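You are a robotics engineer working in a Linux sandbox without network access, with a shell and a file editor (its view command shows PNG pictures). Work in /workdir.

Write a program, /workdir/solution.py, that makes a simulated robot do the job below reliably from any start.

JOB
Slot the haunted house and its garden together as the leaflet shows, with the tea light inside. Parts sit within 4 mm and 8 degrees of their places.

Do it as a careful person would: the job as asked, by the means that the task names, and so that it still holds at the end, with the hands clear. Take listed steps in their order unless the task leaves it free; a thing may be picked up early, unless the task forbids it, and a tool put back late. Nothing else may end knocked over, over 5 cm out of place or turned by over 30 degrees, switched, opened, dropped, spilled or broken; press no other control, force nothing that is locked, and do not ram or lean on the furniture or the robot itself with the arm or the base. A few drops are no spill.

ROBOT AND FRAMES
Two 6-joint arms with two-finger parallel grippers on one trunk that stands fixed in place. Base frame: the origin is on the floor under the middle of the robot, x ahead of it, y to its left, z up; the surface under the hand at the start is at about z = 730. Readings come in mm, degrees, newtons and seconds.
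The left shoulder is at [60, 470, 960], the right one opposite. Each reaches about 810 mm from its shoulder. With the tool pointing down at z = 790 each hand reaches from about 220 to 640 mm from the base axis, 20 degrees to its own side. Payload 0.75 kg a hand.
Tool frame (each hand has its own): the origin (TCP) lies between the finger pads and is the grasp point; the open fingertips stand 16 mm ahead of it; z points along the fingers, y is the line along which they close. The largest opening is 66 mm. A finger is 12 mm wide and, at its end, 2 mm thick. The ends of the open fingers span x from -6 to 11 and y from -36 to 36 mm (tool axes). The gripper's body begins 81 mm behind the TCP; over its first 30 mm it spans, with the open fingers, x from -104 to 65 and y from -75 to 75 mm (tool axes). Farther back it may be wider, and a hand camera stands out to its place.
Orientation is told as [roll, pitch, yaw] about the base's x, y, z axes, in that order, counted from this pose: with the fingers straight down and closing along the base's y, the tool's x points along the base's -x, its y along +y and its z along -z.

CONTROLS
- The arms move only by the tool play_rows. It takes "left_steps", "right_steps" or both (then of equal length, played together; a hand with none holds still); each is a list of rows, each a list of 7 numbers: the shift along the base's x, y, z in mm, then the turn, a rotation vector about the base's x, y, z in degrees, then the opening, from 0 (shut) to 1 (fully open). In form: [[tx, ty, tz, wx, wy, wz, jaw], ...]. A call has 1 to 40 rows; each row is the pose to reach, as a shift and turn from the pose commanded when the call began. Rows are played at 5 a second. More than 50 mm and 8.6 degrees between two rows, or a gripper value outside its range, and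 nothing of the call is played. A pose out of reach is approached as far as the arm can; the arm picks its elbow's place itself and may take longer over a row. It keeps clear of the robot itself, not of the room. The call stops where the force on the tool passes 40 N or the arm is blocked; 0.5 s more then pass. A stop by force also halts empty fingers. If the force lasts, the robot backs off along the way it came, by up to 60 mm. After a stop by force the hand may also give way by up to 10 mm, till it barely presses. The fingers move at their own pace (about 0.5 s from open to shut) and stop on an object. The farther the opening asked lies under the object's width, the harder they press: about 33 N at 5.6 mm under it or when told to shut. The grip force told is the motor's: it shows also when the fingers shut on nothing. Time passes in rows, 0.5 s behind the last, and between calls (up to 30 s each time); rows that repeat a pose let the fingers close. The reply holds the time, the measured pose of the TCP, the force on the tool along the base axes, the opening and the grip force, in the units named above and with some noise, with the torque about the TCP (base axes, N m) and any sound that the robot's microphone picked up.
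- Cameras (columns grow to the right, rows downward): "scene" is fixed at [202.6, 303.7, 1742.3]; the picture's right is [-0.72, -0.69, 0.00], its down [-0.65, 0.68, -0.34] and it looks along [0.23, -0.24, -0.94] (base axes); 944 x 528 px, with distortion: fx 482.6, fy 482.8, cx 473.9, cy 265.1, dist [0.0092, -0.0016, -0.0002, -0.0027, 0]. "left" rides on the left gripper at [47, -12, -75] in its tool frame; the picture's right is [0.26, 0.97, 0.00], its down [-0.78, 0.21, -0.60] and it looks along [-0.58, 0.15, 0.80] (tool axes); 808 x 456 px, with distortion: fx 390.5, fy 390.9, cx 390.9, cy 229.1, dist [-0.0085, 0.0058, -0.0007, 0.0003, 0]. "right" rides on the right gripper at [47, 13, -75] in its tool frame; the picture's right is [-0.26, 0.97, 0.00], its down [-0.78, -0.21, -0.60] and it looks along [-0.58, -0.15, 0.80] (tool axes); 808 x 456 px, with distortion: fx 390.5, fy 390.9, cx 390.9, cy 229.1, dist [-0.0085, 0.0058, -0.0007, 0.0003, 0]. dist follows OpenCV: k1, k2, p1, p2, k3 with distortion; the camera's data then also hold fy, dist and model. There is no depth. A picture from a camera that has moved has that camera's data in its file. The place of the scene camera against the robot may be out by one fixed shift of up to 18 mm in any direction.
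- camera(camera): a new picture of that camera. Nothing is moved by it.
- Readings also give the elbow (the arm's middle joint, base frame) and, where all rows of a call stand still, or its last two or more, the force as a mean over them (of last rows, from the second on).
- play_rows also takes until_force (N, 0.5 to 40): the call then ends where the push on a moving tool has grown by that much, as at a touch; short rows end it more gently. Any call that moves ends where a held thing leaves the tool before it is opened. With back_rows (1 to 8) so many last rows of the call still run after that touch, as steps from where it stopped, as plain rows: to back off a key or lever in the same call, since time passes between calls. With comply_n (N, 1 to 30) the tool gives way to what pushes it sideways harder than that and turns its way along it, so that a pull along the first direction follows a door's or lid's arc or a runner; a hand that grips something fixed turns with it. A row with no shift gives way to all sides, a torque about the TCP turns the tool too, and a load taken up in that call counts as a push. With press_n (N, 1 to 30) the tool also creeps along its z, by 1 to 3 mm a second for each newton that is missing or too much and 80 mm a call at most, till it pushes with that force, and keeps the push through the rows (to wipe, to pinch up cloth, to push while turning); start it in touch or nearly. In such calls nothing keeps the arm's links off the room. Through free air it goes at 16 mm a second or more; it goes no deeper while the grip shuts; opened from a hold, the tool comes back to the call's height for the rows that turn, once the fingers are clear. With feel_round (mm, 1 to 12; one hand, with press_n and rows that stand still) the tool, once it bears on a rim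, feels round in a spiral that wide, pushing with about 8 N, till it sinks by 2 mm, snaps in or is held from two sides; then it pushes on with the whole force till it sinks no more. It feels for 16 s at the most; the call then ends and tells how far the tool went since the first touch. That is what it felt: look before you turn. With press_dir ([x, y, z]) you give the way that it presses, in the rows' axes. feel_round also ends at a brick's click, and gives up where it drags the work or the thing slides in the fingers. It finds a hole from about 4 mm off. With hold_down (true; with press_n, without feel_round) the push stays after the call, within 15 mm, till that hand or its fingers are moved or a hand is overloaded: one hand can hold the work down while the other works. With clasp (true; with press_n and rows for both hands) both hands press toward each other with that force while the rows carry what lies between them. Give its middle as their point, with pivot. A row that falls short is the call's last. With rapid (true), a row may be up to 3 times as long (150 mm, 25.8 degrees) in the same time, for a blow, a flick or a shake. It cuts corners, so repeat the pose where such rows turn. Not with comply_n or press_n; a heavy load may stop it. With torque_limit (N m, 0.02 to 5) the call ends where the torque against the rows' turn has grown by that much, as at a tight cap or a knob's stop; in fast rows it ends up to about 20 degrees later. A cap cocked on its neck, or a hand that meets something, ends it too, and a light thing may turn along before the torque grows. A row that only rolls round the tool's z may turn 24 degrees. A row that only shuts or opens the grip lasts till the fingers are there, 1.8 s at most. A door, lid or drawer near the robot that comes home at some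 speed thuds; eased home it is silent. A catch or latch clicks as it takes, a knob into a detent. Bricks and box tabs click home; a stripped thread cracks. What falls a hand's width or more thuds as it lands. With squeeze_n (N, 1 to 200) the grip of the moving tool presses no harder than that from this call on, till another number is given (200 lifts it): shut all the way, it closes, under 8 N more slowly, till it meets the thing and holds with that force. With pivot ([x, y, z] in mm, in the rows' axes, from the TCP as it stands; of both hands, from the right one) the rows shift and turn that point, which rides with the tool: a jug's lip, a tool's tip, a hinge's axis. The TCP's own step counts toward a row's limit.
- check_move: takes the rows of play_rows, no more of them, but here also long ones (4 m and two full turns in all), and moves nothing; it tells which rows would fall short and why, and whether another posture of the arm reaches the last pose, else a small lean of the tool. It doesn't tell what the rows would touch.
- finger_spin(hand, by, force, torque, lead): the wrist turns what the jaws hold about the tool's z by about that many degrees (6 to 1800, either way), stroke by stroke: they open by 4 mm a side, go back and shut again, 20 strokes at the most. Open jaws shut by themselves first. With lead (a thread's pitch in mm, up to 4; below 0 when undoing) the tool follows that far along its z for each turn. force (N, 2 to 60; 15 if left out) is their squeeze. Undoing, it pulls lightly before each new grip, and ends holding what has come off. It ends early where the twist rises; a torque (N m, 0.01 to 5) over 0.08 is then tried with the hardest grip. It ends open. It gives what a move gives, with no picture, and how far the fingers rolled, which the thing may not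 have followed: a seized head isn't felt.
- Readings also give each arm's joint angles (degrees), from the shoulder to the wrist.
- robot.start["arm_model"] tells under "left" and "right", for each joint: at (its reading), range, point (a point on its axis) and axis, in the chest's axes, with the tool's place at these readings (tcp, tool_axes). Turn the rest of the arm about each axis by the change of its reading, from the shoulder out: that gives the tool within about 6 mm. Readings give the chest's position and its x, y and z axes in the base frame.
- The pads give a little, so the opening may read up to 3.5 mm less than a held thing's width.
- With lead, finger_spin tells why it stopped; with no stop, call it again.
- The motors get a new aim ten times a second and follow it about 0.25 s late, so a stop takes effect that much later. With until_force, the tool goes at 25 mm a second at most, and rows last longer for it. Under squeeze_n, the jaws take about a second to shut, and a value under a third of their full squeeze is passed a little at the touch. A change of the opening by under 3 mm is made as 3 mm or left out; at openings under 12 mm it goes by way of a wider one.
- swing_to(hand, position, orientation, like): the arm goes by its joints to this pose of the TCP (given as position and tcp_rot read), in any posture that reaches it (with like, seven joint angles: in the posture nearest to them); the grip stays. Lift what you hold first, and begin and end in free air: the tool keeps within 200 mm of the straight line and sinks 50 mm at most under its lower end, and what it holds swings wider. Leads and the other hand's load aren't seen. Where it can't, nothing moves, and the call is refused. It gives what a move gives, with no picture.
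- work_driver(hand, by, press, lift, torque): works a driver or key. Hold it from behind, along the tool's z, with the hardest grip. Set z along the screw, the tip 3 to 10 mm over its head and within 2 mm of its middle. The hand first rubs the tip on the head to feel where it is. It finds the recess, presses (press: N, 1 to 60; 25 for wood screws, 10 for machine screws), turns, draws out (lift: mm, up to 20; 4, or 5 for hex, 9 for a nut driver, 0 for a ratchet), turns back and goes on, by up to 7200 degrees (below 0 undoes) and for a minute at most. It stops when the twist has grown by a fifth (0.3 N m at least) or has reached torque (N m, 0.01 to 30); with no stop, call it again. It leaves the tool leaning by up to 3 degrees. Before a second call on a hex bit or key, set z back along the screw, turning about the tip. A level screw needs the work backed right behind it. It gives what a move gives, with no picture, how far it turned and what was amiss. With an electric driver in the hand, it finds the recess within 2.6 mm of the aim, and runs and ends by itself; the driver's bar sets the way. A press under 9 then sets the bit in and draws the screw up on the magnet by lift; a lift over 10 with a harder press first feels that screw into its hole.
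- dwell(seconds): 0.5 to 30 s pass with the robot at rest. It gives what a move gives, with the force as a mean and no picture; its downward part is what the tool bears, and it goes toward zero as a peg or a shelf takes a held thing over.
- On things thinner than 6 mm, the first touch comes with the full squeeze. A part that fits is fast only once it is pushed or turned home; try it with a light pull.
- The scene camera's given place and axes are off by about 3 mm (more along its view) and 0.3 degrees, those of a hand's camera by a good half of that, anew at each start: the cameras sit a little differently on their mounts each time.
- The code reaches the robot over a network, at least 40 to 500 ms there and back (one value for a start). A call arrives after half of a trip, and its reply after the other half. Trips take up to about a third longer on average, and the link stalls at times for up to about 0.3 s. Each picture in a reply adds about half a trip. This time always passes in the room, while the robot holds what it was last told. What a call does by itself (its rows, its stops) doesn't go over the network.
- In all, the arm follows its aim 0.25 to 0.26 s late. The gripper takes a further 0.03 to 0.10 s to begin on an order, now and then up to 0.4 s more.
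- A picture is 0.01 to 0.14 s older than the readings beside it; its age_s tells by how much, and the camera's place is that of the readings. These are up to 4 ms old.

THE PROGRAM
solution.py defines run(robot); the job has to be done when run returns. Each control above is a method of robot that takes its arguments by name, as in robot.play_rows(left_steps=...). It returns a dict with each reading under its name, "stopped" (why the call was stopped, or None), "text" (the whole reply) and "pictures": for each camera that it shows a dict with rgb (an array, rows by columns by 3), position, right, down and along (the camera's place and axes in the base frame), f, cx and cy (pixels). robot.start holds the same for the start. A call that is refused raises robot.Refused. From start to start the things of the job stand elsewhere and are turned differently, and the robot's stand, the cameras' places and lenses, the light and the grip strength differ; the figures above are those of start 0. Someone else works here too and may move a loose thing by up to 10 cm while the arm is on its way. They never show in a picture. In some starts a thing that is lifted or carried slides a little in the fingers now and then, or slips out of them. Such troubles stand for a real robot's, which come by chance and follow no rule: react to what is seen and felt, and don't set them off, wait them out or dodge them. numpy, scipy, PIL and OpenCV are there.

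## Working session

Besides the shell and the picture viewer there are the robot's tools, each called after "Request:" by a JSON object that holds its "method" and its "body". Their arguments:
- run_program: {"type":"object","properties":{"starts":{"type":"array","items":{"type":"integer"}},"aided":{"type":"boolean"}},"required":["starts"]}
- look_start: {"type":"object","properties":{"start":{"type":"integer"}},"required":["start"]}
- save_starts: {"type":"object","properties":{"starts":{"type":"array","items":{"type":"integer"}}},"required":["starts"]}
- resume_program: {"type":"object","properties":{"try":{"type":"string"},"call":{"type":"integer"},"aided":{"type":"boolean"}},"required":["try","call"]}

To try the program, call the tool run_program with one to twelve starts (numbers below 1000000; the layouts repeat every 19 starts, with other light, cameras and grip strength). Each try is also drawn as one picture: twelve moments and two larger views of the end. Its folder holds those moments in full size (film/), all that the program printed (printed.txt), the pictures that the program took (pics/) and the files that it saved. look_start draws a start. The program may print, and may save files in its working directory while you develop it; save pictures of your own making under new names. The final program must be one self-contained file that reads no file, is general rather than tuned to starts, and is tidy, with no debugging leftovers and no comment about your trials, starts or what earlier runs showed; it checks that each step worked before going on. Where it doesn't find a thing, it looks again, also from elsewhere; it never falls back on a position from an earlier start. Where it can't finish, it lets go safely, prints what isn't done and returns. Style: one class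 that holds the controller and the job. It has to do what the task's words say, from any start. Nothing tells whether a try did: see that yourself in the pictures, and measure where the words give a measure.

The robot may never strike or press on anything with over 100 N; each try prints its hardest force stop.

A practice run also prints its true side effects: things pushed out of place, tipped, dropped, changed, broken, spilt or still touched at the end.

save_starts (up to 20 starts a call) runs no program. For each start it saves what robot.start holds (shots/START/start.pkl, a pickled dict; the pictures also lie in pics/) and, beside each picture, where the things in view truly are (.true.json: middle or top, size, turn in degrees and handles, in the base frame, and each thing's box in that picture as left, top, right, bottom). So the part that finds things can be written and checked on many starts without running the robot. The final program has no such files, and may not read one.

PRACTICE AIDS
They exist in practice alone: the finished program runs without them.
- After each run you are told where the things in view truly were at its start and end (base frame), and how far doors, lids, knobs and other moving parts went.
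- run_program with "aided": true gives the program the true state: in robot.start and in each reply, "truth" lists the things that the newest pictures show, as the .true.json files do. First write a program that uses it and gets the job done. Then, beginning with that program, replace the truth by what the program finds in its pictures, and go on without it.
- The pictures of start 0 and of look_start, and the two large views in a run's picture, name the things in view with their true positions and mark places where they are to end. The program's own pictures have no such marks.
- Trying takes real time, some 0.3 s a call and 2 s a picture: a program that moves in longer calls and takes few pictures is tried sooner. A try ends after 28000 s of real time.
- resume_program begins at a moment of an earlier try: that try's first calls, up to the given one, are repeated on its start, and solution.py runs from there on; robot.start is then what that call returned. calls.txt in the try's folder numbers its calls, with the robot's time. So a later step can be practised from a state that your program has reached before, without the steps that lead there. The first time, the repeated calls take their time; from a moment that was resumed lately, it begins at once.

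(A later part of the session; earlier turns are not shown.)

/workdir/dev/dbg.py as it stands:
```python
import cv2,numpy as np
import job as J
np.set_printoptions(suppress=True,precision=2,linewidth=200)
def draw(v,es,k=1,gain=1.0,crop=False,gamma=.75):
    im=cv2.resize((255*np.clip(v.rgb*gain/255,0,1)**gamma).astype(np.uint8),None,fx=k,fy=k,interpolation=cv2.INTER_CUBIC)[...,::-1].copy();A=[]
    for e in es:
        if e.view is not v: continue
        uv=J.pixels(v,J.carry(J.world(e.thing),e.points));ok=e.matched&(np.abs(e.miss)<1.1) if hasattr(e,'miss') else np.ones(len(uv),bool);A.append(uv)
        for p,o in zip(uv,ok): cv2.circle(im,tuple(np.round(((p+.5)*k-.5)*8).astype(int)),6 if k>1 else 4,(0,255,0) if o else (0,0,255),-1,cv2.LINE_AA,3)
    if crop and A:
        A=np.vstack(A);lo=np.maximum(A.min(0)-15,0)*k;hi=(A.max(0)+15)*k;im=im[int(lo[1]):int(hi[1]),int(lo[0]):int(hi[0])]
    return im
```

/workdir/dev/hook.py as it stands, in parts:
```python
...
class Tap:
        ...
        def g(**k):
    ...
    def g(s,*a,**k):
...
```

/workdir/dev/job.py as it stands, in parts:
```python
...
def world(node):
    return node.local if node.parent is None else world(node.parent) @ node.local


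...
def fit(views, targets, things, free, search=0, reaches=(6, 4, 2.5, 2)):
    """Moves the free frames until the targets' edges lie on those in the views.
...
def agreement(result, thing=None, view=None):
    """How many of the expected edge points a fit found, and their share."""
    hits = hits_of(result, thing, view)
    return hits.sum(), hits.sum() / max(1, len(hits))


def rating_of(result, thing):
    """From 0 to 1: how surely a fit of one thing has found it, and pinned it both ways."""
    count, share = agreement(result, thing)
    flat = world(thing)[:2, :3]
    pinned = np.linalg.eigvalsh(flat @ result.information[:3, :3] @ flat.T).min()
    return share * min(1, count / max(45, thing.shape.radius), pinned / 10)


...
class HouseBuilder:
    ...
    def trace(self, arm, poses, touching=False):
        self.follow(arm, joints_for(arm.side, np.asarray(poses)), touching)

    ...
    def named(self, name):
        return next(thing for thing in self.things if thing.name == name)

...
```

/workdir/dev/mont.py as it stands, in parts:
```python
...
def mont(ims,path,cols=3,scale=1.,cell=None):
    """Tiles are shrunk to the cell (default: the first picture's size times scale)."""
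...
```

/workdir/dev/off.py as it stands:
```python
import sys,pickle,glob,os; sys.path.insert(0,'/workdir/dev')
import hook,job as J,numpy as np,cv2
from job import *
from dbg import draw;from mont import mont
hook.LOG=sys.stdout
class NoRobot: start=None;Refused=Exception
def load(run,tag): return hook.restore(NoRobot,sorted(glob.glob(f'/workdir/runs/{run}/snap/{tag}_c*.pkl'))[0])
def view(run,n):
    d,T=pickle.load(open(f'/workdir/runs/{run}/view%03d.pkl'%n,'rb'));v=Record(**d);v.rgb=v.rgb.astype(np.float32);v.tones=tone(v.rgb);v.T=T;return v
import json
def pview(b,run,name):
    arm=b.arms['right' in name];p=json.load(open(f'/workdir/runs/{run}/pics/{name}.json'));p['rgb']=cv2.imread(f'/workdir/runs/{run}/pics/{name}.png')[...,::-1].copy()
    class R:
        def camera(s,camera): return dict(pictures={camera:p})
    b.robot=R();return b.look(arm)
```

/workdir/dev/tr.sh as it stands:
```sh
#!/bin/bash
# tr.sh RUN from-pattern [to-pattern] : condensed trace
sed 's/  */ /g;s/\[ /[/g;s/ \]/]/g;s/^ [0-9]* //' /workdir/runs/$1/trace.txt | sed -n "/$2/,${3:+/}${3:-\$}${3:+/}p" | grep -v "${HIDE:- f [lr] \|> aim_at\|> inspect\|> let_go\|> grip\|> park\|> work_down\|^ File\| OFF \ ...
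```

```bash
cd /workdir; W=200 HIDE='> aim_at\|> inspect\|> park\|^ File\| OFF ' dev/tr.sh 035_start146 "TASK 7" "TASK 8" | head -70; echo; W=200 dev/tr.sh 035_start149 "TASK 7" "TASK 8" | head -70
```

```text
c314 TASK 7 tower cpu 96
c314 > set_part tower
c314 > keep_track tower
c315 f r 11 miss [0.3 0.8 1.8] [-0.06 -0.35 0.1 0.14 -0.3 -0.27] q [63 14 104 -1 64 106] F [2.5, 4.1, -1.0] w 65.6
c316 M107 BAD [96] 22/0.07 | tower 22/0.07 [-0. 0. 0. 0. -0. -0.]
c316 > find_on_support tower
c317 f r 6 miss [0.6 -0.2 0.1] [-0.1 0.11 -0.17 0.03 0.22 0.14] q [63 15 101 1 70 94] F [-1.2, -3.4, -0.5] w 65.6
c318 M108 BAD [97] 27/0.09 | tower 27/0.09 [-0. 0. 0. 0. -0. -0.]
c318 > find_on_support tower
c318 > seek tower
c319 f r 10 miss [0.9 0.3 0.9] [0.02 0.02 -0.3 -0.29 0.18 0.18] q [38 5 119 35 58 65] F [3.3, 3.3, -0.3] w 65.6
c320 M109 ok [98] 343/0.98 | base 341/0.98 [-0.1 -1.9 -0.6 0. 0. 0.2] | rack 2/1.00 [0.8 -0.3 0.4 0. 0. -0.3] | rack 0/0.00 [0. 0. 0. 0. 0. 0.]
c321 ODD play_rows {'stopped': 'stopped in row 28 (right hand): the force on the tool passed its limit at 45 N (the readings are from after the stop); the commanded pose is now th
c323 ! seek the right arm stopped: stopped in row 28 (right hand): the force on the tool passed its limit at 45 N (the readings are from after the stop); the commanded pose is now the measured one
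c323 > recover tower
c323 > let_go left
c324 f l 2 miss [-0. -0. 0.] [0.03 -0.06 0.06 -0.05 -0.09 0.04] q [26 -11 106 0 85 26] F [1.1, 0.1, -0.3] w 66.0
c325 f l 4 miss [-0. 0.1 -0.6] [-0.05 0.05 0.06 0.05 -0.03 -0.06] q [26 -11 105 0 86 26] F [-0.1, -0.1, -2.7] w 66.0
c325 > let_go right
c326 f r 2 miss [0.1 0. 0.1] [0. -0.01 -0.02 -0.01 0.01 0.03] q [-4 34 121 67 74 120] F [-0.7, -0.3, -0.5] w 65.6
c327 f r 4 miss [0.4 -0.4 -0.1] [-0.06 -0.08 0.04 0.03 -0.15 -0.36] q [-4 33 122 67 75 121] F [3.4, -0.2, -3.0] w 65.6
c327 > keep_track tower
c328 f r 8 miss [1.6 0.3 -0.1] [0.08 0.05 -0.27 -0.03 -0.22 -0.32] q [15 13 149 98 50 110] F [2.4, -0.5, -2.4] w 65.6
c329 M110 BAD [99] 23/0.11 | tower 23/0.11 [-0. 0. 0. 0. -0. -0.]
c329 > find_on_support tower
c330 f r 12 miss [-0.3 -0. 0.] [-0.12 0.12 0.03 0.19 0.26 -0.3] q [18 16 130 64 54 145] F [0.2, -0.2, 2.2] w 65.6
c331 M111 BAD [100] 22/0.08 | tower 22/0.08 [-0. 0. 0. 0. -0. -0.]
c331 > find_on_support tower
c331 > seek tower
c332 f r 26 miss [-0.1 0.5 0.3] [-0.13 0.04 -0.01 0.56 0.08 -0.57] q [46 -6 128 29 42 97] F [0.6, 0.6, 0.8] w 65.6
c333 M112 ok [101] 271/0.82 | base 222/0.86 [-0.2 0.7 0.1 -0.1 -0.1 -0.1] | rack 4/1.00 [0.9 0. 0.4 0. 0. -0.] | rack 0/0.00 [0. 0. 0. 0. 0. 0.]
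c335 ODD play_rows {'stopped': 'stopped in row 4 (right hand): the force on the tool passed its limit at 58 N (the readings are from after the stop); the commanded pose is now the
c337 ! seek the right arm stopped: stopped in row 4 (right hand): the force on the tool passed its limit at 58 N (the readings are from after the stop); the commanded pose is now the measured one
c337 > recover tower
c337 > let_go left
c338 f l 2 miss [0. 0. 0.] [-0.06 -0.03 0.03 0.09 -0.05 -0.06] q [26 -12 105 0 86 26] F [-0.2, -0.3, -0.5] w 66.0
c339 f l 4 miss [-0.5 0. -0.9] [0.09 0.1 0.08 -0.07 0.1 0.09] q [26 -12 104 0 87 26] F [-0.4, -1.3, -2.3] w 66.0
c339 > let_go right
c340 f r 2 miss [0.1 -0. 0.1] [0. -0. -0.02 -0.01 0.01 0.02] q [-8 24 117 54 72 152] F [-0.2, 0.7, -0.9] w 65.6
c341 f r 4 miss [-0.2 0.1 0.2] [0.01 -0.07 0.06 0. -0.02 0.02] q [-8 23 117 53 72 153] F [1.7, -0.5, -2.2] w 65.6
c341 > keep_track tower
c342 f r 10 miss [-0.3 0.4 -0.] [0.21 -0.18 -0. -0.23 -0.28 0.55] q [13 22 128 69 63 115] F [2.8, 0.0, -3.0] w 65.6
c343 M113 BAD [102] 19/0.07 | tower 19/0.07 [-0. 0. 0. 0. -0. -0.]
c343 > find_on_support tower
c344 f r 9 miss [0.1 0.1 0.2] [0.08 -0.06 -0.13 -0.39 -0.03 0.72] q [17 7 141 74 45 141] F [3.2, 0.2, -2.2] w 65.6
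c345 M114 BAD [103] 37/0.14 | tower 37/0.14 [-0. 0. 0. 0. -0. -0.]
c345 > find_on_support tower
c345 > seek tower
c346 f r 25 miss [-1.1 -0.5 -0.3] [-0.18 -0.02 0.13 0.62 0.3 -0.46] q [46 -5 130 30 37 106] F [0.7, -0.7, 2.2] w 65.6
c347 M115 ok [104] 256/0.88 | base 157/0.87 [0.3 -0.7 0.5 -0.2 -0. -0.1] | rack 0/0.00 [0. 0. 0. 0. 0. 0.] | rack 0/0.00 [0. 0. 0. 0. 0. 0.]
c348 f r 24 miss [0.1 -0.1 0.4] [0.07 -0.27 0.16 -0.09 -0.33 0.05] q [-2 33 112 55 71 135] F [-1.1, 0.2, 1.6] w 65.6
c349 M116 ok [105] 303/0.98 | base 303/0.98 [-0.1 -2.5 0.1 -0.1 0.5 0.2] | rack 0/0.00 [0. 0. 0. 0. 0. 0.] | rack 0/0.00 [0. 0. 0. 0. 0. 0.]
c351 f r 39 miss [-0.2 -0.3 0.3] [0.26 -0.07 0.02 -0.42 0.17 0.39] q [80 -17 140 -11 43 70] F [-0.3, 0.0, 3.1] w 65.6
c352 M117 ok [106] 1307/0.87 | base 563/0.86 [-0.7 3. -0.1 0.4 -0.3 -0.] | rack 81/0.91 [0.7 1.7 -0.3 0. 0.3 0.3] | rack 143/0.95 [-1.3 3.2 0.6 0. -0. 0.3]
c354 f r 25 miss [0.8 -0.8 -0.6] [-0.05 0.19 -0.28 -0.29 0.21 0.1] q [28 27 90 34 77 125] F [-4.2, -1.8, 0.8] w 65.6
c355 M118 ok [107] 94/1.00 | base 94/1.00 [1.4 -0.6 -0.4 -0.1 -0.1 0.1] | rack 0/0.00 [0. 0. 0. 0. -0. -0.] | rack 0/0.00 [0. 0. 0. 0. -0. -0.]
c356 f r 14 miss [-0.8 0.4 -1.8] [0.02 0.23 0.07 0.28 -0.13 -0.26] q [67 -4 117 -3 50 129] F [1.0, 4.4, 0.0] w 65.6
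c357 M119 ok [108] 942/0.91 | base 376/0.90 [-1.5 1.1 0.7 -0.1 0.3 -0.1] | rack 214/0.98 [-0.3 0.5 0.1 0.1 0.1 0.] | rack 0/0.00 [0. 0. 0. 0. -0. -0.]
c357 R tower [108] 0.54 [550.2 -32. 770.2 119.5 14.7 -119.4]
c358 f r 13 miss [0. -0.2 0.1] [-0.09 0.14 -0.41 0.5 0.51 -0.05] q [58 41 69 -24 53 129] F [-3.0, -5.8, 0.4] w 65.6
c359 M120 BAD [109] 12/0.18 | tower 12/0.18 [0. -0. 0. 0. -0. 0.]
c359 > find_on_support tower
c360 f r 7 miss [-0.1 0.1 0.6] [0.04 -0.03 -0.04 -0.03 0.11 -0.07] q [63 39 78 -42 48 140] F [2.5, 5.4, -1.1] w 65.6
c361 M121 BAD [110] 6/0.09 | tower 6/0.09 [0. -0. 0. 0. -0. 0.]
c361 > find_on_support tower
c362 f r 13 miss [-0.6 0.2 -0.8] [0.28 0.18 -0.14 -0.7 0.28 0.96] q [76 1 115 -7 35 123] F [0.4, 4.8, -0.8] w 65.6
c363 M122 ok [111] 1310/0.88 | base 793/0.92 [-0.1 0.3 0.2 0.1 -0.1 -0.1] | rack 97/0.76 [-0.4 0. -0.1 0.3 0.2 0.] | rack 106/0.99 [0.5 -0.8 0.3 0.1 -0.2 -0.2]
c364 f r 17 miss [0.7 1.1 0.1] [-0.01 0.01 -0.02 0.21 -0.29 0.45] q [26 -11 106 0 85 26] F [0.5, 0.6, -1.9] w 65.6
c365 f l 16 miss [-0.5 1.4 -0.8] [-0.09 -0.06 0.26 0.16 0.1 -0.3] q [63 31 70 6 76 54] F [-2.3, 4.1, -0.8] w 66.0
c366 M123 ok [112] 1224/0.89 | base 593/0.90 [0.6 -0. -0.8 -0. -0.1 -0.] | rack 0/0.00 [0. 0. 0. 0. 0. 0.] | rack 145/0.99 [-1.5 0.2 0.2 -0.2 0.1 -0.1]

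c316 TASK 7 tower cpu 107
c316 > set_part tower
c316 > keep_track tower
c319 M93 BAD [99] 1/0.01 | tower 1/0.01 [0. 0. 0. -0. -0. -0.]
c319 > find_on_support tower
c321 M94 BAD [100] 35/0.15 | tower 35/0.15 [0. 0. 0. -0. -0. -0.]
c321 > find_on_support tower
c321 > seek tower
c323 M95 ok [101] 533/0.96 | base 255/0.98 [-1.3 -1. -1.3 0.2 -0.1 0.2] | rack 226/1.00 [-0.4 0.3 -0. 0.2 0.2 -0.1] | rack 0/0.00 [0. 0. 0. -0. 0. -0.]
c326 M96 ok [102] 789/0.97 | base 190/0.99 [1.9 0.3 0.9 -0.1 0.1 -0.1] | rack 329/0.95 [1.1 -1.6 0.3 -0.4 -0.1 -0.1] | rack 0/0.00 [0. 0. 0. -0. 0. -0.]
c328 M97 ok [103] 366/0.98 | base 65/0.97 [-1.3 0.2 0.2 -0. 0. 0.1] | rack 277/1.00 [-0.4 1.4 -0.2 -0. 0. 0.] | rack 0/0.00 [0. 0. 0. -0. 0. -0.]
c332 M98 ok [104] 1479/0.88 | base 531/0.89 [-0.5 -0.1 -2.3 0.1 -0.1 -0.1] | rack 157/0.99 [-0.6 -0.3 -1. 0.2 -0.1 0.1] | rack 264/0.95 [-2.6 1.3 -2.4 0.1 -0.2 0.2]
c334 M99 ok [105] 1334/0.86 | base 452/0.93 [-0.6 -0.2 0.7 0.1 -0. 0.] | rack 193/0.96 [0.1 0.1 -0.4 0.2 0.4 -0.1] | rack 103/0.99 [-1.2 -0.5 0.4 -0. 0.2 -0.4]
c336 M100 ok [106] 364/0.97 | base 72/1.00 [0. -0.2 0.5 -0. 0.1 0.1] | rack 237/0.99 [-0.3 1.1 1.2 -0.1 0.1 0.1] | rack 0/0.00 [0. -0. 0. 0. -0. 0.]
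c338 M101 ok [107] 458/0.88 | base 87/0.93 [0.1 0.4 0.2 -0.1 0.2 -0.2] | rack 109/0.96 [0.2 -0.8 -0.8 0.1 -0.2 -0.] | rack 141/0.99 [-0.3 -0.4 0.3 -0.2 0.3 -0.2]
c340 M102 ok [108] 1397/0.90 | base 727/0.97 [0.5 0.9 -0.6 0. -0.2 0.1] | rack 152/1.00 [1.1 -0.6 0.5 0.1 0.1 -0.] | rack 24/1.00 [1.7 -0.5 0.1 0.1 -0. 0.1]
c342 M103 ok [109] 688/0.89 | base 290/0.95 [0.2 -0.1 -0.3 -0.1 -0.1 0.1] | rack 80/1.00 [-0.3 0.5 -0.1 -0. -0.1 0.1] | rack 45/1.00 [0. 0.1 -0.2 -0.1 0. 0.]
c344 M104 ok [110] 153/0.97 | base 0/0.00 [0. 0. 0. -0. -0. -0.] | rack 88/0.98 [-1.4 5.7 -0.1 0. 0. -0.1] | rack 0/0.00 [0. 0. 0. -0. -0. -0.]
c346 M105 ok [111] 1119/0.93 | base 812/0.98 [0.5 -0.4 1.3 -0.3 0.2 -0.1] | rack 51/1.00 [1.4 -6.5 0.2 0. 0. 0.1] | rack 0/0.00 [0. 0. 0. -0. -0. -0.]
c348 M106 ok [112] 126/0.98 | base 0/0.00 [0. 0. 0. -0. 0. -0.] | rack 86/0.97 [-1.1 -0.5 -0.1 0. 0.1 -0.1] | rack 0/0.00 [0. 0. 0. -0. -0. -0.]
c350 M107 ok [113] 697/0.90 | base 133/0.97 [-0.9 0.9 -0.3 0.4 0.1 0.2] | rack 3/1.00 [0.6 1.1 0.1 -0. -0. 0.7] | rack 283/0.99 [1.6 0.4 0.4 0.1 -0.4 0.5]
c353 M108 ok [114] 1049/0.93 | base 273/0.99 [0.7 0.2 0.8 -0. -0. -0.1] | rack 0/0.00 [0. 0. 0. 0. -0. 0.] | rack 144/0.99 [-0.6 -1. 0.3 0.2 -0.1 -0.2]
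c355 M109 ok [115] 241/0.96 | base 0/0.00 [0. 0. 0. 0. 0. -0.] | rack 206/0.99 [-1.5 0.5 -0.2 -0.8 -0.1 -0.6] | rack 0/0.00 [0. 0. 0. 0. 0. -0.]
c357 M110 ok [116] 188/0.85 | base 0/0.00 [0. 0. 0. 0. 0. -0.] | rack 146/0.88 [0.8 -0.5 -0. 0.3 -0.1 -0.] | rack 0/0.00 [0. 0. 0. 0. 0. -0.]
c359 M111 ok [117] 2089/0.92 | base 720/0.97 [0.4 -0.3 0.4 0.1 0. -0.] | rack 135/0.98 [2.2 -0.6 2.8 0.2 -0.1 -0.1] | rack 240/0.98 [-0.3 0.5 0.6 0.1 -0. 0.2]
c361 M112 ok [118] 502/0.99 | base 489/0.99 [-0.3 -0. -0.7 0.2 -0.3 0.] | rack 0/0.00 [0. 0. 0. -0. -0. 0.] | rack 0/0.00 [0. -0. 0. -0. -0. 0.]
c363 M113 ok [119] 898/0.93 | base 87/0.96 [-0.6 0.8 1.5 -0.4 0.4 -0.] | rack 0/0.00 [0. 0. 0. -0. -0. 0.] | rack 197/0.98 [2. -0.2 -0.9 0.1 -0.3 -0.1]
c365 M114 ok [120] 1124/0.97 | base 263/0.98 [0.3 0. -0.8 0.3 -0.2 -0.] | rack 0/0.00 [0. 0. 0. -0. -0. 0.] | rack 343/0.99 [-0. -0. 0.3 -0.2 0. -0.1]
c365 R tower [120] 0.97 [354.2 -322.6 737.2 0.3 0. -42.4]
c365 R tower [120] 0.97 [354.1 -322.5 737.2 0.3 0.1 -42.4]
c367 M115 ok [121] 212/0.79 | tower 212/0.79 [1.5 1.2 -0. 0.3 -0.2 0.2]
c367 SEEK tower True [356.1 -322.6 737.2 0.4 -0.2 -42.2] normal [0. 0.01 1.]
c367 > advance tower tower
c367 PLAN tower right handover 9.5 tcp [7. 0. 47.] dir [-0.77 0. -0.64]
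c368 NOPATH right [65. 15. 125. -39. 67. 82.] [55. 28. 129. -66. 56. -26.] [('floor', array([25. , 17.2])), ('stand', array([25. , 7.6])), ('tower', array([25. , 6.9]))]
c370 NOPATH right [65. 16. 126. -39. 66. 83.] [55. 28. 129. -66. 56. -26.] [('floor', array([25. , 17.2])), ('stand', array([24.8, 7.6])), ('tower', array([25. , 6.9]))]
c370 ! grip the right arm finds no free way
c370 > recover tower
c375 > keep_track tower
c377 M116 ok [122] 229/0.82 | tower 229/0.82 [-0.7 -0.1 0.6 -0.1 0.3 0.2]
c377 > advance tower tower
c377 PLAN tower right handover 9.6 tcp [7. 0. 47.] dir [-0.77 0. -0.64]
c378 NOPATH right [64. 10. 132. -43. 57. 93.] [55. 28. 129. -66. 56. -27.] [('floor', array([25. , 18.7])), ('stand', array([25. , 6.9])), ('tower', array([25., 7.]))]
c379 NOPATH right [64. 10. 132. -43. 57. 93.] [55. 28. 129. -66. 56. -27.] [('floor', array([25. , 18.7])), ('stand', array([25. , 6.9])), ('tower', array([25., 7.]))]
c379 ! grip the right arm finds no free way
c379 > recover tower
c384 > keep_track tower
c386 M117 ok [123] 294/0.97 | tower 294/0.97 [0.4 -0.6 0.3 -0.2 -0.2 -0.2]
c386 > advance tower tower
c386 PLAN tower right handover 9.6 tcp [7. 0. 47.] dir [-0.77 0. -0.64]
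c387 NOPATH right [47. -6. 144. -33. 35. 61.] [55. 28. 129. -66. 56. -27.] [('floor', array([25. , 18.5])), ('stand', array([25. , 7.2])), ('tower', array([25., 7.]))]
c388 NOPATH right [47. -7. 144. -34. 35. 61.] [55. 28. 129. -66. 56. -27.] [('floor', array([25. , 18.5])), ('stand', array([25. , 7.2])), ('tower', array([25., 7.]))]
c388 ! grip the right arm finds no free way
c388 > recover tower
c393 > keep_track tower
c395 M118 ok [124] 293/0.96 | tower 293/0.96 [0.5 0.3 0.2 0. -0.1 0.]
c395 > advance tower tower
c395 PLAN tower right handover 9.5 tcp [7. 0. 47.] dir [-0.77 0. -0.64]
c396 NOPATH right [44. -5. 142. -32. 33. 61.] [55. 28. 129. -66. 56. -27.] [('floor', array([25. , 18.4])), ('stand', array([25. , 7.8])), ('tower', array([21.7, 7.]))]
c397 NOPATH right [44. -5. 142. -32. 33. 61.] [55. 28. 129. -66. 56. -27.] [('floor', array([25. , 18.4])), ('stand', array([25. , 7.8])), ('tower', array([21.5, 7.]))]
c397 ! grip the right arm finds no free way
c397 > recover tower
c402 > keep_track tower
c404 M119 ok [125] 284/0.93 | tower 284/0.93 [-0.5 0.1 -0.2 0.1 0. 0.]
c404 > advance tower tower
c404 PLAN tower right handover 9.5 tcp [7. 0. 47.] dir [-0.77 0. -0.64]
c405 NOPATH right [53. -3. 141. -40. 42. 61.] [55. 28. 129. -66. 56. -27.] [('floor', array([25. , 18.2])), ('stand', array([25. , 7.4])), ('tower', array([22.1, 7.]))]
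c406 NOPATH right [53. -3. 141. -40. 42. 61.] [55. 28. 129. -66. 56. -27.] [('floor', array([25. , 18.2])), ('stand', array([25. , 7.4])), ('tower', array([22.2, 7.]))]
c406 ! grip the right arm finds no free way
c406 > recover tower
```

```bash
cd /workdir; W=200 dev/tr.sh 035_start149 "c406 ! grip" "TASK 8" | grep -v "M[0-9]* ok" | head -50; grep " T tower\| T cap\| T roof" runs/035_start149/trace.txt runs/035_start146/trace.txt; grep "SEEK" runs/03[345]*/trace.txt | cut -c1-170; cat src/b_arm.py; sed -n '/^def gripper/,$p' src/c_shapes.py
```

```text
c406 ! grip the right arm finds no free way
c406 > recover tower
c411 > keep_track tower
c413 > advance tower tower
c413 PLAN tower right handover 9.8 tcp [-3. 0. 27.] dir [0.71 0. -0.71]
c418 > lift right
c419 > hand_over right
c421 > find_in_hand right
c431 > advance tower tower
c431 PLAN tower left straight 0.9 tcp [3. 0. 111.] dir [-0.71 0. -0.71]
c431 > seat left tower
c436 > nest left
c437 at [0.3 0.4 -8.4 0.2 -0.4 0.1] aim [0. 0. -6. 0. 0. 0.]
c438 at [0.2 0.3 -0.8 0.3 0.1 0.3] aim [0. 0. -3. 0. 0. 0.]
c445 TASK 8 cap cpu 229
runs/035_start149/trace.txt:   217 c74  T tower [580.4 335.2 750.1  69.7  67.9 -71.7]
runs/035_start149/trace.txt:   217 c74  T roof [375.3 271.3 736.4   0.    0.2  18.9]
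runs/035_start149/trace.txt:   217 c74  T cap [ 680.4 -222.   748.7    0.1   -0.6   16. ]
runs/035_start146/trace.txt:   194 c68  T tower [ 258.7 -174.9  740.2   -2.4    0.2    1. ]
runs/035_start146/trace.txt:   194 c68  T roof [359.  121.  739.    0.1  -0.    2. ]
runs/035_start146/trace.txt:   194 c68  T cap [ 371.2 -529.   746.6   -0.2    0.2   -9.9]
runs/033_start112/trace.txt:  1051 c417    SEEK cap True [ 638.9 -461.   750.4   -0.2    0.6   45.1] normal [-0.01  0.    1.  ]
runs/033_start119/trace.txt:   899 c338    SEEK tower True [ 371.8 -499.6  744.4   41.9   83.3  -42.2] normal [-1.   -0.01 -0.01]
runs/034_start121/trace.txt:   606 c247    SEEK side wall True [411.9  33.8 749.    1.5  -0.2 -10.3] normal [0.   0.03 1.  ]
runs/034_start121/trace.txt:   777 c322    SEEK roof True [ 530.8  150.1  793.9 -159.7   -4.8   82.3] normal [-0.81 -0.03 -0.58]
runs/034_start121/trace.txt:  1306 c515    SEEK gravestone False [476.7 100.1 748.6   1.9  -2.  -89.8] normal [0.   0.04 1.  ]
runs/034_start121/trace.txt:  1453 c567    SEEK pumpkin True [ 454.1 -355.2  757.7    0.1    0.6   90.5] normal [-0.01  0.01  1.  ]
runs/034_start121/trace.txt:  1662 c629    SEEK ghost False [ 480.5 -137.8  748.6    0.3   -0.   -90.1] normal [-0.  0.  1.]
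runs/034_start121/trace.txt:  1808 c653    SEEK ghost False [ 480.5 -137.8  748.6    0.3   -0.   -90.1] normal [-0.  0.  1.]
runs/034_start121/trace.txt:  1936 c676    SEEK ghost False [ 480.5 -137.8  748.6    0.3   -0.   -90.1] normal [-0.  0.  1.]
runs/034_start121/trace.txt:  2053 c699    SEEK ghost False [ 480.5 -137.8  748.6    0.3   -0.   -90.1] normal [-0.  0.  1.]
runs/034_start122/trace.txt:   522 c194    SEEK side wall True [531.8 112.8 755.3  70.1 -67.7 -68. ] normal [-0.  1.  0.]
runs/034_start122/trace.txt:  1076 c399    SEEK tower False [431.6 -89.6 752.2  -5.1  24.8  63. ] normal [-0.38  0.14  0.91]
runs/034_start122/trace.txt:  1189 c423    SEEK tower False [431.6 -89.6 752.2  -5.1  24.8  63. ] normal [-0.38  0.14  0.91]
runs/034_start122/trace.txt:  1310 c458    SEEK tower False [431.6 -89.6 752.2  -5.1  24.8  63. ] normal [-0.38  0.14  0.91]
runs/034_start122/trace.txt:  1437 c487    SEEK tower False [431.6 -89.6 752.2  -5.1  24.8  63. ] normal [-0.38  0.14  0.91]
runs/034_start122/trace.txt:  2112 c729    SEEK fence True [329.5 108.8 754.9  90.4   2.3   2.2] normal [-0.    1.   -0.01]
runs/034_start122/trace.txt:  2399 c808    SEEK fence True [339.8 131.3 755.   89.9   8.8   9.1] normal [ 0.  1. -0.]
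runs/034_start123/trace.txt:   376 c143    SEEK window wall True [ 517.6  422.   748.3   28.6 -114.1  -90.3] normal [ 0.19  0.97 -0.17]
runs/034_start124/trace.txt:   252 c92    SEEK tea light True [491.8  39.5 750.   -0.2   0.1  -0.8] normal [-0. -0.  1.]
runs/034_start124/trace.txt:   353 c134     SEEK base True [ 513.3   45.3  750.9   -0.2    0.  -104.4] normal [ 0. -0.  1.]
runs/034_start124/trace.txt:   450 c174      SEEK rack True [600.  338.8 748.9   0.3  -0.1  -0.1] normal [0. 0. 1.]
runs/034_start124/trace.txt:  1960 c753    SEEK fence True [503.5 247.7 750.6  75.  -59.9 -59.4] normal [ 0.  1. -0.]
runs/034_start124/trace.txt:  2021 c777    SEEK fence True [332.7  63.9 743.1  89.2 -12.8   8.6] normal [ 0.24  0.97 -0.  ]
runs/034_start125/trace.txt:   210 c74    SEEK tea light True [ 382.4 -369.7  740.4    0.1    0.2    0.6] normal [-0.  0.  1.]
runs/034_start125/trace.txt:   733 c278    SEEK side wall True [564.8 116.1 756.3  65.2  75.1  75.5] normal [0. 1. 0.]
runs/034_start125/trace.txt:  1033 c391    SEEK bat True [ 588.6 -297.2  763.2    0.7    0.4   90.1] normal [0.   0.01 1.  ]
runs/034_start125/trace.txt:  1340 c505    SEEK black tree True [ 561.7 -271.   762.3   -0.2    0.1   90.3] normal [-0. -0.  1.]
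runs/034_start125/trace.txt:  1692 c628    SEEK gravestone True [ 437.5 -323.2  748.5   63.1   64.8   73.3] normal [-0.01  0.99  0.13]
runs/034_start125/trace.txt:  2904 c1042    SEEK fence True [395.4 -20.7 755.5  86.9 -83.9 -55. ] normal [ 0.01  0.92 -0.39]
runs/034_start125/trace.txt:  2961 c1066    SEEK fence True [406.   -1.6 755.2  70.7 -67.8 -67.6] normal [-0.    1.   -0.01]
runs/034_start126/trace.txt:   192 c70    SEEK tea light True [293.7 -75.2 740.3   0.    0.1  -0.3] normal [-0.  0.  1.]
runs/034_start126/trace.txt:   242 c94    SEEK tea light True [474.1  40.2 753.   -0.1   0.2  -0.4] normal [-0. -0.  1.]
runs/034_start126/trace.txt:  1352 c566    SEEK pumpkin True [ 438.4 -111.2  745.4   73.1  -61.4  -65.2] normal [-0.03  1.    0.02]
runs/034_start126/trace.txt:  1404 c589    SEEK pumpkin True [ 438.4 -119.3  743.9   50.3  -90.   -91.9] normal [0.01 1.   0.03]
runs/034_start126/trace.txt:  1722 c724    SEEK ghost True [ 526.6 -157.   754.4   67.4   70.7   71.2] normal [-0.01  1.    0.01]
runs/034_start127/trace.txt:   549 c189    SEEK door wall False [607.4 170.3 749.7  -2.2  -3.3  91. ] normal [ 0.01 -0.06  1.  ]
runs/034_start127/trace.txt:   630 c213    SEEK door wall False [607.4 170.3 749.7  -2.2  -3.3  91. ] normal [ 0.01 -0.06  1.  ]
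runs/034_start127/trace.txt:   710 c237    SEEK door wall False [607.4 170.3 749.7  -2.2  -3.3  91. ] normal [ 0.01 -0.06  1.  ]
runs/034_start127/trace.txt:   778 c257    SEEK door wall False [607.4 170.3 749.7  -2.2  -3.3  91. ] normal [ 0.01 -0.06  1.  ]
runs/034_start128/trace.txt:   489 c184    SEEK door wall True [537.4  83.5 750.2   0.5   0.8  87. ] normal [-0.    0.01  1.  ]
runs/034_start128/trace.txt:   922 c377    SEEK bat True [ 540.2 -316.8  758.1    0.1    0.8   89.5] normal [-0.01  0.01  1.  ]
runs/034_start128/trace.txt:  1089 c432     SEEK roof False [494.6  80.2 803.2   3.9   4.   91.1] normal [-0.    0.09  1.  ]
runs/034_start128/trace.txt:  1141 c451     SEEK roof True [494.   80.7 792.6  14.8  15.6  91.1] normal [-0.    0.33  0.94]
runs/034_start128/trace.txt:  1364 c538    SEEK cap True [ 369.5 -162.9  763.8 -145.3   13.4   94.4] normal [-0.91 -0.01 -0.41]
runs/034_start128/trace.txt:  1561 c616    SEEK black tree False [545.8 -87.2 749.2   0.6   0.5 -88.6] normal [-0.01  0.    1.  ]
runs/034_start128/trace.txt:  1644 c640    SEEK black tree False [545.8 -87.2 749.2   0.6   0.5 -88.6] normal [-0.01  0.    1.  ]
runs/034_start128/trace.txt:  1746 c663    SEEK black tree False [545.8 -87.2 749.2   0.6   0.5 -88.6] normal [-0.01  0.    1.  ]
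runs/034_start128/trace.txt:  1850 c688    SEEK black tree False [545.8 -87.2 749.2   0.6   0.5 -88.6] normal [-0.01  0.    1.  ]
runs/034_start128/trace.txt:  3376 c1271    SEEK fence True [392.4 176.6 750.8  68.5  70.   70.1] normal [-0.  1.  0.]
runs/034_start128/trace.txt:  3468 c1302    SEEK fence True [385.8 176.5 751.   66.8  72.5  72.6] normal [-0.  1.  0.]
runs/034_start128/trace.txt:  3519 c1324    SEEK fence True [386.8 181.1 751.1  67.3  71.9  71.8] normal [-0.  1.  0.]
runs/034_start129/trace.txt:   646 c229    SEEK side wall True [523.4 237.9 753.6  54.8  88.4  88.1] normal [-0.  1. -0.]
runs/034_start129/trace.txt:  1424 c502    SEEK brown tree False [493.5 -26.2 742.3   0.5  -0.1   0.5] normal [0.   0.01 1.  ]
runs/034_start129/trace.txt:  1525 c526    SEEK brown tree False [493.5 -26.2 742.3   0.5  -0.1   0.5] normal [0.   0.01 1.  ]
runs/034_start129/trace.txt:  1619 c547    SEEK brown tree True [530.6 -64.9 753.4  85.1  34.5  34. ] normal [-0.01  1.   -0.  ]
runs/034_start129/trace.txt:  1686 c573    SEEK brown tree True [529.2 -64.5 752.8 -45.3  97.1 -99.9] normal [ 0.02 -1.    0.02]
runs/034_start129/trace.txt:  1758 c601    SEEK brown tree True [527.3 -61.9 758.6  95.2  36.   26.4] normal [-0.04  0.98 -0.18]
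runs/034_start129/trace.txt:  1828 c629    SEEK gravestone True [ 434.3 -228.8  752.    55.  -117.8 -107.8] normal [-0.28  0.94 -0.17]
runs/034_start130/trace.txt:   817 c320    SEEK tower True [ 387.8 -114.8  736.8    0.1    0.3   28.7] normal [-0.  0.  1.]
runs/034_start130/trace.txt:  1195 c457    SEEK brown tree True [ 562.4 -316.5  749.    67.   -71.6  -76.5] normal [-0.04  1.    0.03]
runs/034_start130/trace.txt:  1456 c555    SEEK gravestone True [410.1 -42.4 750.7  29.3 110.1 110.3] normal [-0.01  1.    0.  ]
runs/034_start130/trace.txt:  1886 c712    SEEK fence True [438.7 233.5 746.7  23.4 107.   97.2] normal [-0.21  0.98 -0.03]
runs/034_start130/trace.txt:  2111 c792    SEEK fence True [433.3 240.7 743.5  24.3 100.9 106.6] normal [-0.13  0.99  0.1 ]
runs/034_start131/trace.txt:   544 c205    SEEK side wall True [ 395.9   45.6  740.8   12.8 -121.1 -121.2] normal [-0.  1.  0.]
runs/034_start132/trace.txt:   477 c172    SEEK door wall True [559.6 107.7 749.7  63.3  78.6  77.6] normal [-0.    1.   -0.01]
runs/034_start132/trace.txt:  1320 c461    SEEK gravestone True [ 473.3 -293.6  752.1   67.6   72.5   72.9] normal [ 0.01  1.   -0.  ]
runs/034_start132/trace.txt:  1536 c539    SEEK pumpkin True [ 462.6 -316.1  752.4   68.2   68.7   71.3] normal [0.01 1.   0.03]
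runs/034_start132/trace.txt:  1771 c619    SEEK ghost True [ 496.9 -127.1  751.4   71.   -65.5  -66.2] normal [-0.    1.    0.01]
runs/034_start132/trace.txt:  2046 c715    SEEK fence True [500.3 137.  749.8  70.2  69.3  68.4] normal [-0.    1.   -0.01]
runs/035_start139/trace.txt:   233 c79    SEEK tea light True [ 365.5 -289.6  739.7   -0.3   -0.4    1.2] normal [ 0.01 -0.01  1.  ]
runs/035_start141/trace.txt:   268 c80    SEEK tea light True [ 392.7 -139.4  740.4   -0.2    0.3    0.8] normal [-0.01 -0.    1.  ]
runs/035_start146/trace.txt:   984 c370    SEEK tower True [ 343.  -463.4  738.1   -0.1    0.1   22.3] normal [-0. -0.  1.]
runs/035_start149/trace.txt:  1002 c367    SEEK tower True [ 356.1 -322.6  737.2    0.4   -0.2  -42.2] normal [0.   0.01 1.  ]
runs/035_start151/trace.txt:  1315 c493     SEEK side wall True [ 475.2 -120.9  752.2   89.4   10.2   10.1] normal [-0.  1.  0.]
runs/035_start151/trace.txt:  1376 c518    SEEK side wall True [ 464.9 -105.6  751.9   89.6    7.2    7.1] normal [-0.  1.  0.]
runs/035_start151/trace.txt:  1604 c599     SEEK side wall True [ 476.  -120.9  752.4   89.5   10.1   10.3] normal [0. 1. 0.]
runs/035_start151/trace.txt:  1725 c642    SEEK window wall True [535.  -45.3 751.4  82.6  51.3  42.9] normal [-0.06  1.   -0.07]
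# ---------------------------------------------------------------------- arms

MIRROR = {"left": -1, "right": 1}
TOOL_DOWN = np.diag([-1.0, 1.0, -1.0, 1.0])
UPPER_ARM, FOREARM, WRIST_TO_TOOL = np.array([59.55, 0, 300]), 300.0, 199.8
JOINT_LOW = np.array([-100, -90, 24, -165, 14, -168])
JOINT_HIGH = np.array([120, 66, 165, 165, 118, 168])
# (joint that carries it, kg, place in that joint's frame)
MASSES = [(1, 0.8, (39, 0, 195)), (2, 0.75, (0, 0, 165)), (5, 0.75, (-20, 0, 95))]
SAG, LOAD_STICTION = np.array([[0, 0.15, 0.18, 0.4, 0, 0], [0, 0.1, 0.12, 0, 0, 0]])
STICTION = np.array([0.1, 0.15, 0.15, 0.22, 0.3, 0.2])
FULL_OPENING, FINGERTIP = 66.0, 16.0


def shoulder(side):
    return np.array([60.0, -470.0 * MIRROR[side], 960.0])


def joint_axes(side):
    roll = MIRROR[side] * Z
    return roll, Y, Y, roll, Y, roll


def joint_frames(side, joints):
    offsets = shoulder(side), 0 * Z, UPPER_ARM, FOREARM * Z, 0 * Z, 0 * Z
    frames, pose = [], np.eye(4)
    for offset, axis, angle in zip(offsets, joint_axes(side), np.moveaxis(joints, -1, 0)):
        pose = pose @ shift(offset) @ turn(axis, angle)
        frames.append(pose)
    return frames


def tool_pose(side, joints):
    return joint_frames(side, joints)[-1] @ shift(WRIST_TO_TOOL * Z)


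def joints_for(side, poses):
    """The joint angles for tool poses, elbow up; NaN where out of reach."""
    wrist = poses[..., :3, 3] - WRIST_TO_TOOL * poses[..., :3, 2] - shoulder(side)
    span, upper = length(wrist), length(UPPER_ARM)
    span = np.where(span < upper + FOREARM + 3, np.minimum(span, upper + FOREARM - 0.01), span)
    crook = np.degrees(np.arctan2(UPPER_ARM[0], UPPER_ARM[2]))
    with np.errstate(invalid="ignore"):
        bend = np.arccos((span ** 2 - upper ** 2 - FOREARM ** 2) / (2 * upper * FOREARM))
        rise = np.arccos((span ** 2 + upper ** 2 - FOREARM ** 2) / (2 * upper * span))
    waist, elbow = heading(wrist), np.degrees(bend) + crook
    lift = angle_between(wrist, Z) - np.degrees(rise) - crook
    rest = turn(Y, -lift - elbow) @ turn(Z, -waist) @ poses
    twist, pitch = heading(rest[..., :3, 2]), angle_between(rest[..., :3, 2], Z)
    roll = heading(rest[..., 2, :2] * (-1, 1))
    sign = MIRROR[side]
    return np.stack([sign * waist, lift, elbow, sign * twist, pitch, sign * roll], axis=-1)


def joint_room(joints):
    """How far the joints are from their nearest limit; below zero beyond it."""
    room = np.minimum(joints - JOINT_LOW, JOINT_HIGH - joints).min(-1)
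    short_of_forearm = 95 + 1.2 * np.maximum(0, 150 - np.abs(joints[..., 5])) - joints[..., 4]
    return np.nan_to_num(np.minimum(room, short_of_forearm), nan=-99.0)


def strain(joints):
    """A cost for postures near the limits or at full stretch; infinite well beyond the limits."""
    room, stretch = joint_room(joints), np.maximum(0, 46 - joints[..., 2]) / 7
    cost = (np.maximum(0, 24 - room) / 14) ** 2 + (np.maximum(0, 5 - room) / 3) ** 2 + stretch ** 2
    return np.where(room > -4, cost, np.inf)


def gravity_loads(side, joints):
    """The torque of the arm's own weight on each joint, in N m."""
    frames = joint_frames(side, joints)
    loads = np.zeros(np.shape(joints))
    for carrier, mass, place in MASSES:
        centre = frames[carrier][..., :3, :] @ (*place, 1)
        for j, axis in enumerate(joint_axes(side)[:carrier + 1]):
            lever, hinge = centre - frames[j][..., :3, 3], frames[j][..., :3, :3] @ axis
            moment = lever[..., 0] * hinge[..., 1] - lever[..., 1] * hinge[..., 0]
            loads[..., j] += 0.00981 * mass * moment
    return loads


def joint_errors(side, calibration, joints):
    """How far the links stand from the motors' readings: offsets, and flex under load."""
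    return calibration[:6] + calibration[6:12] * gravity_loads(side, joints)


def joint_lag(side, joints, ways):
    """How far the soft joints rest from their command after moving the given ways (-1 to 1)."""
    loads = gravity_loads(side, joints)
    return SAG * loads - ways * (STICTION + LOAD_STICTION * np.abs(loads))


def read_pose(reply, side):
    pose = shift(reply[side + "_position"])
    pose[:3, :3] = Rotation.from_euler("xyz", reply[side + "_tcp_rot"], degrees=True).as_matrix()
    return pose @ TOOL_DOWN


def picture_pose(picture):
    return from_axes(picture["right"], picture["down"], picture["along"], picture["position"])


def gripper(opening):
    sections = [(16, -4, 9, 2), (0, -8, 12, 8), (-22, -18, 19, 17), (-36, -25, 25, 22),
                (-50, -30, 28, 24), (-78, -25, 22, 26)]
    finger = np.array([(x, opening / 2 + y, z) for z, low, high, thick in sections
                       for x in (low, high) for y in (0, thick)])
    fingers = [piece * (1, sign, 1) for piece in (finger[:8], finger[4:]) for sign in (1, -1)]
    rail, camera = box((-25, -76, -102), (21, 76, -78)), box((35, -24, -96), (65, 24, -70))
    bracket = [box((-126, -23, -150), (-80, 23, -100)), box((-80, -16, -150), (-30, 16, -115))]
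    wrist = [box((-32, -26, -150), (32, 26, -100)), box((-32, -36, -232), (32, 36, -150))]
    return bulk([*fingers, rail, camera, *bracket, *wrist], (3, 3, 4, 4, 5, 8, 10, 12, 12, 16))


FOREARM_BULK = bulk([box((-38, -42, -40), (38, 42, FOREARM))], (25,))
```

```bash
cd /workdir; for r in runs/03[2345]_*; do echo -n "$(basename $r) L$(( ${r##*start} % 19 )): "; sed '/TASK 0/,$d' $r/trace.txt | grep " R \(tower\|cap\|roof\|tea light\)" | awk '{n=($4=="tea")?"tea":$4; r=($4=="tea")?$7:$6; printf "%s:%s ", n, r}'; echo; done; grep -n "R tower" runs/035_start146/trace.txt runs/035_start149/trace.txt | head; ls runs/035_start146
```

```text
032_start100 L5: tea:1.00 roof:0.99 cap:0.91 tower:0.95 
032_start101 L6: tea:0.82 tower:0.92 cap:0.91 roof:0.96 
032_start102 L7: tower:0.42 cap:0.69 tower:0.30 tower:0.84 tower:0.29 tea:1.00 roof:0.99 
032_start103 L8: roof:0.93 tower:0.95 tower:0.30 cap:0.82 tea:1.00 
032_start104 L9: cap:0.36 cap:0.86 tea:1.00 roof:0.98 tower:0.34 tower:0.92 
032_start105 L10: tea:1.00 cap:0.86 tower:0.72 roof:0.99 
032_start106 L11: tea:0.34 tower:0.82 roof:0.98 cap:0.88 tea:1.00 
032_start107 L12: tea:1.00 cap:0.60 roof:0.97 tower:0.91 tower:0.29 
032_start96 L1: roof:1.00 cap:0.95 tea:1.00 tower:0.98 
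032_start97 L2: tower:0.52 cap:0.85 tea:1.00 roof:0.98 
032_start98 L3: tea:1.00 roof:0.98 cap:0.84 tower:0.94 tower:0.27 
032_start99 L4: tea:1.00 tower:0.28 tower:0.35 cap:0.94 tower:0.87 tower:0.39 roof:0.98 
033_start108 L13: roof:1.00 tower:0.26 tea:1.00 tower:0.29 cap:0.67 tower:0.92 
033_start109 L14: tower:0.32 tea:1.00 cap:0.93 tower:0.83 roof:0.97 
033_start110 L15: cap:0.90 tower:0.89 tower:0.34 roof:0.94 tea:0.30 tea:1.00 
033_start111 L16: cap:0.26 cap:0.77 tower:0.42 roof:0.99 tower:0.96 tower:0.36 tea:0.42 tea:1.00 
033_start112 L17: cap:0.61 tower:0.79 tea:1.00 roof:1.00 
033_start113 L18: 
033_start114 L0: tower:0.34 roof:0.93 tea:0.31 tower:0.91 tower:0.45 tea:1.00 cap:0.94 
033_start115 L1: tower:0.98 cap:0.61 tea:0.98 roof:0.99 
033_start116 L2: tower:0.48 tea:0.44 cap:0.87 tea:1.00 roof:1.00 tower:0.33 tower:0.31 tower:0.86 
033_start118 L4: cap:0.99 tower:0.87 tower:0.26 roof:0.32 tea:0.87 roof:0.95 
033_start119 L5: tea:1.00 tower:0.37 cap:0.96 tower:0.33 roof:0.99 tower:0.29 tower:0.97 
033_start120 L6: cap:0.96 tea:0.64 tower:0.82 roof:0.78 
034_start121 L7: tower:0.27 tea:0.96 tea:0.73 cap:0.26 cap:1.00 tower:0.43 tower:0.86 tower:0.30 roof:0.99 tea:1.00 
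034_start122 L8: tower:0.94 tower:0.42 tea:1.00 cap:0.90 roof:1.00 
034_start123 L9: roof:0.96 tea:1.00 cap:0.79 tower:0.27 tower:0.88 tower:0.32 
034_start124 L10: tea:0.91 roof:0.29 cap:0.96 roof:0.99 tower:0.95 tower:0.37 
034_start125 L11: tower:0.78 tower:0.35 tea:1.00 cap:0.82 roof:0.95 
034_start126 L12: roof:0.95 tea:0.42 tower:0.98 tea:1.00 cap:0.87 
034_start127 L13: roof:1.00 tea:0.29 tea:1.00 tower:0.91 cap:0.78 
034_start128 L14: tea:0.42 tea:1.00 tower:0.88 tower:0.35 roof:0.98 cap:0.83 
034_start129 L15: cap:0.75 tower:0.85 tea:0.99 roof:1.00 
034_start130 L16: tower:0.30 roof:1.00 cap:0.80 tea:1.00 tower:0.25 tower:0.26 tower:0.87 
034_start131 L17: tower:0.62 tower:0.39 cap:0.91 tea:1.00 roof:0.97 
034_start132 L18: cap:0.53 tower:0.87 tea:1.00 roof:0.86 
035_start133 L0: 
035_start135 L2: cap:0.86 tea:1.00 tower:0.37 roof:0.99 tower:0.91 
035_start139 L6: tea:0.42 tea:1.00 cap:0.97 tower:0.28 roof:0.97 tower:0.25 tower:0.91 
035_start140 L7: tower:0.93 tower:0.26 cap:0.94 tea:0.36 tea:1.00 roof:0.45 roof:0.98 
035_start141 L8: tea:0.35 tower:0.94 tea:1.00 cap:0.80 roof:0.97 
035_start142 L9: tea:1.00 cap:0.90 roof:0.94 tower:0.88 
035_start144 L11: roof:0.95 tea:1.00 tower:0.27 cap:0.97 tower:0.71 
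035_start146 L13: tower:0.57 roof:0.97 tea:0.56 cap:0.82 
035_start148 L15: tower:0.33 roof:0.30 tea:1.00 cap:0.76 tower:0.57 roof:0.98 
035_start149 L16: tower:0.41 tower:0.66 roof:0.90 tea:0.42 tea:1.00 cap:0.77 
035_start150 L17: cap:0.39 tower:0.92 tower:0.26 cap:0.90 tea:1.00 roof:0.98 
035_start151 L18: tea:0.39 cap:0.47 roof:0.85 tower:0.96 tea:1.00 cap:0.92 
runs/035_start146/trace.txt:59:   130 c45    R tower [16] 0.57 [ 258.7 -174.9  740.2   -2.4    0.2    1. ]
runs/035_start146/trace.txt:662:   942 c357     R tower [108] 0.54 [ 550.2  -32.   770.2  119.5   14.7 -119.4]
runs/035_start146/trace.txt:680:   979 c368     R tower [113] 0.90 [ 343.6 -463.7  738.2   -0.1    0.1   22.2]
runs/035_start146/trace.txt:681:   979 c368     R tower [113] 0.89 [ 343.5 -463.6  738.2   -0.1    0.2   22.2]
runs/035_start149/trace.txt:70:   155 c57    R tower [16] 0.41 [569.5 360.8 750.7  68.8  68.7 -72.3]
runs/035_start149/trace.txt:76:   172 c61    R tower [19] 0.66 [580.4 335.2 750.1  69.7  67.9 -71.7]
runs/035_start149/trace.txt:636:   996 c365     R tower [120] 0.97 [ 354.2 -322.6  737.2    0.3    0.   -42.4]
runs/035_start149/trace.txt:637:   996 c365     R tower [120] 0.97 [ 354.1 -322.5  737.2    0.3    0.1  -42.4]
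calls.txt
film
film.png
ov
pics
printed.txt
snap
solution.py
trace.txt
view098.pkl
view101.pkl
view104.pkl
view105.pkl
view106.pkl
view107.pkl
view108.pkl
view109.pkl
view110.pkl
view111.pkl
view112.pkl
view113.pkl
view114.pkl
```

```bash
cd /workdir; cat > /tmp/k.py <<'E'
import sys,re; sys.path.insert(0,'/workdir/dev')
from off import *
import io
ims=[]
def pic(run,k):
    d='/workdir/runs/'+run
    pics=sorted((os.path.basename(f)[:-4] for f in glob.glob(d+'/pics/*.png') if not os.path.basename(f).startswith('000')),key=lambda n:int(n.split('_')[0]))
    return pics[k-1]
for run,k,name in (('035_start146',16,'tower'),('035_start149',19,'tower'),('035_start146',None,'tea light'),('035_start148',None,'tower'),('032_start97',None,'tower'),('034_start131',None,'tower')):
    if k is None:
        tr=open(f'/workdir/runs/{run}/trace.txt').read()
        k=int(re.search(rf'R {name} \[(\d+)\] 0.[56]',tr).group(1))
    b=load(run,'t00'); v=pview(b,run,pic(run,k)); t=b.named(name)
    r=fit([v],[t],b.things,[(t,t.play)],0,(7,5,3,2))
    print(run,k,rating_of(r,t),agreement(r,t),world(t)[:3,3].round())
    ims.append(draw(v,r.edges))
mont(ims,'/workdir/pics/g.png',2)
E
python3 /tmp/k.py
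```

```text
035_start146 16 0.5677043223330439 (np.int64(56), np.float64(0.6292134831460674)) [ 260. -175.  743.]
035_start149 19 0.5599375290509958 (np.int64(59), np.float64(0.6629213483146067)) [581. 335. 749.]
035_start146 23 0.5555555555555556 (np.int64(25), np.float64(1.0)) [ 351. -341.  736.]
035_start148 23 0.5684268067846661 (np.int64(86), np.float64(0.8269230769230769)) [ 677. -349.  737.]
032_start97 16 0.5415256383932603 (np.int64(55), np.float64(0.6111111111111112)) [ 250. -147.  728.]
034_start131 19 0.9174311926605505 (np.int64(100), np.float64(0.9174311926605505)) [ 380. -374.  738.]
```

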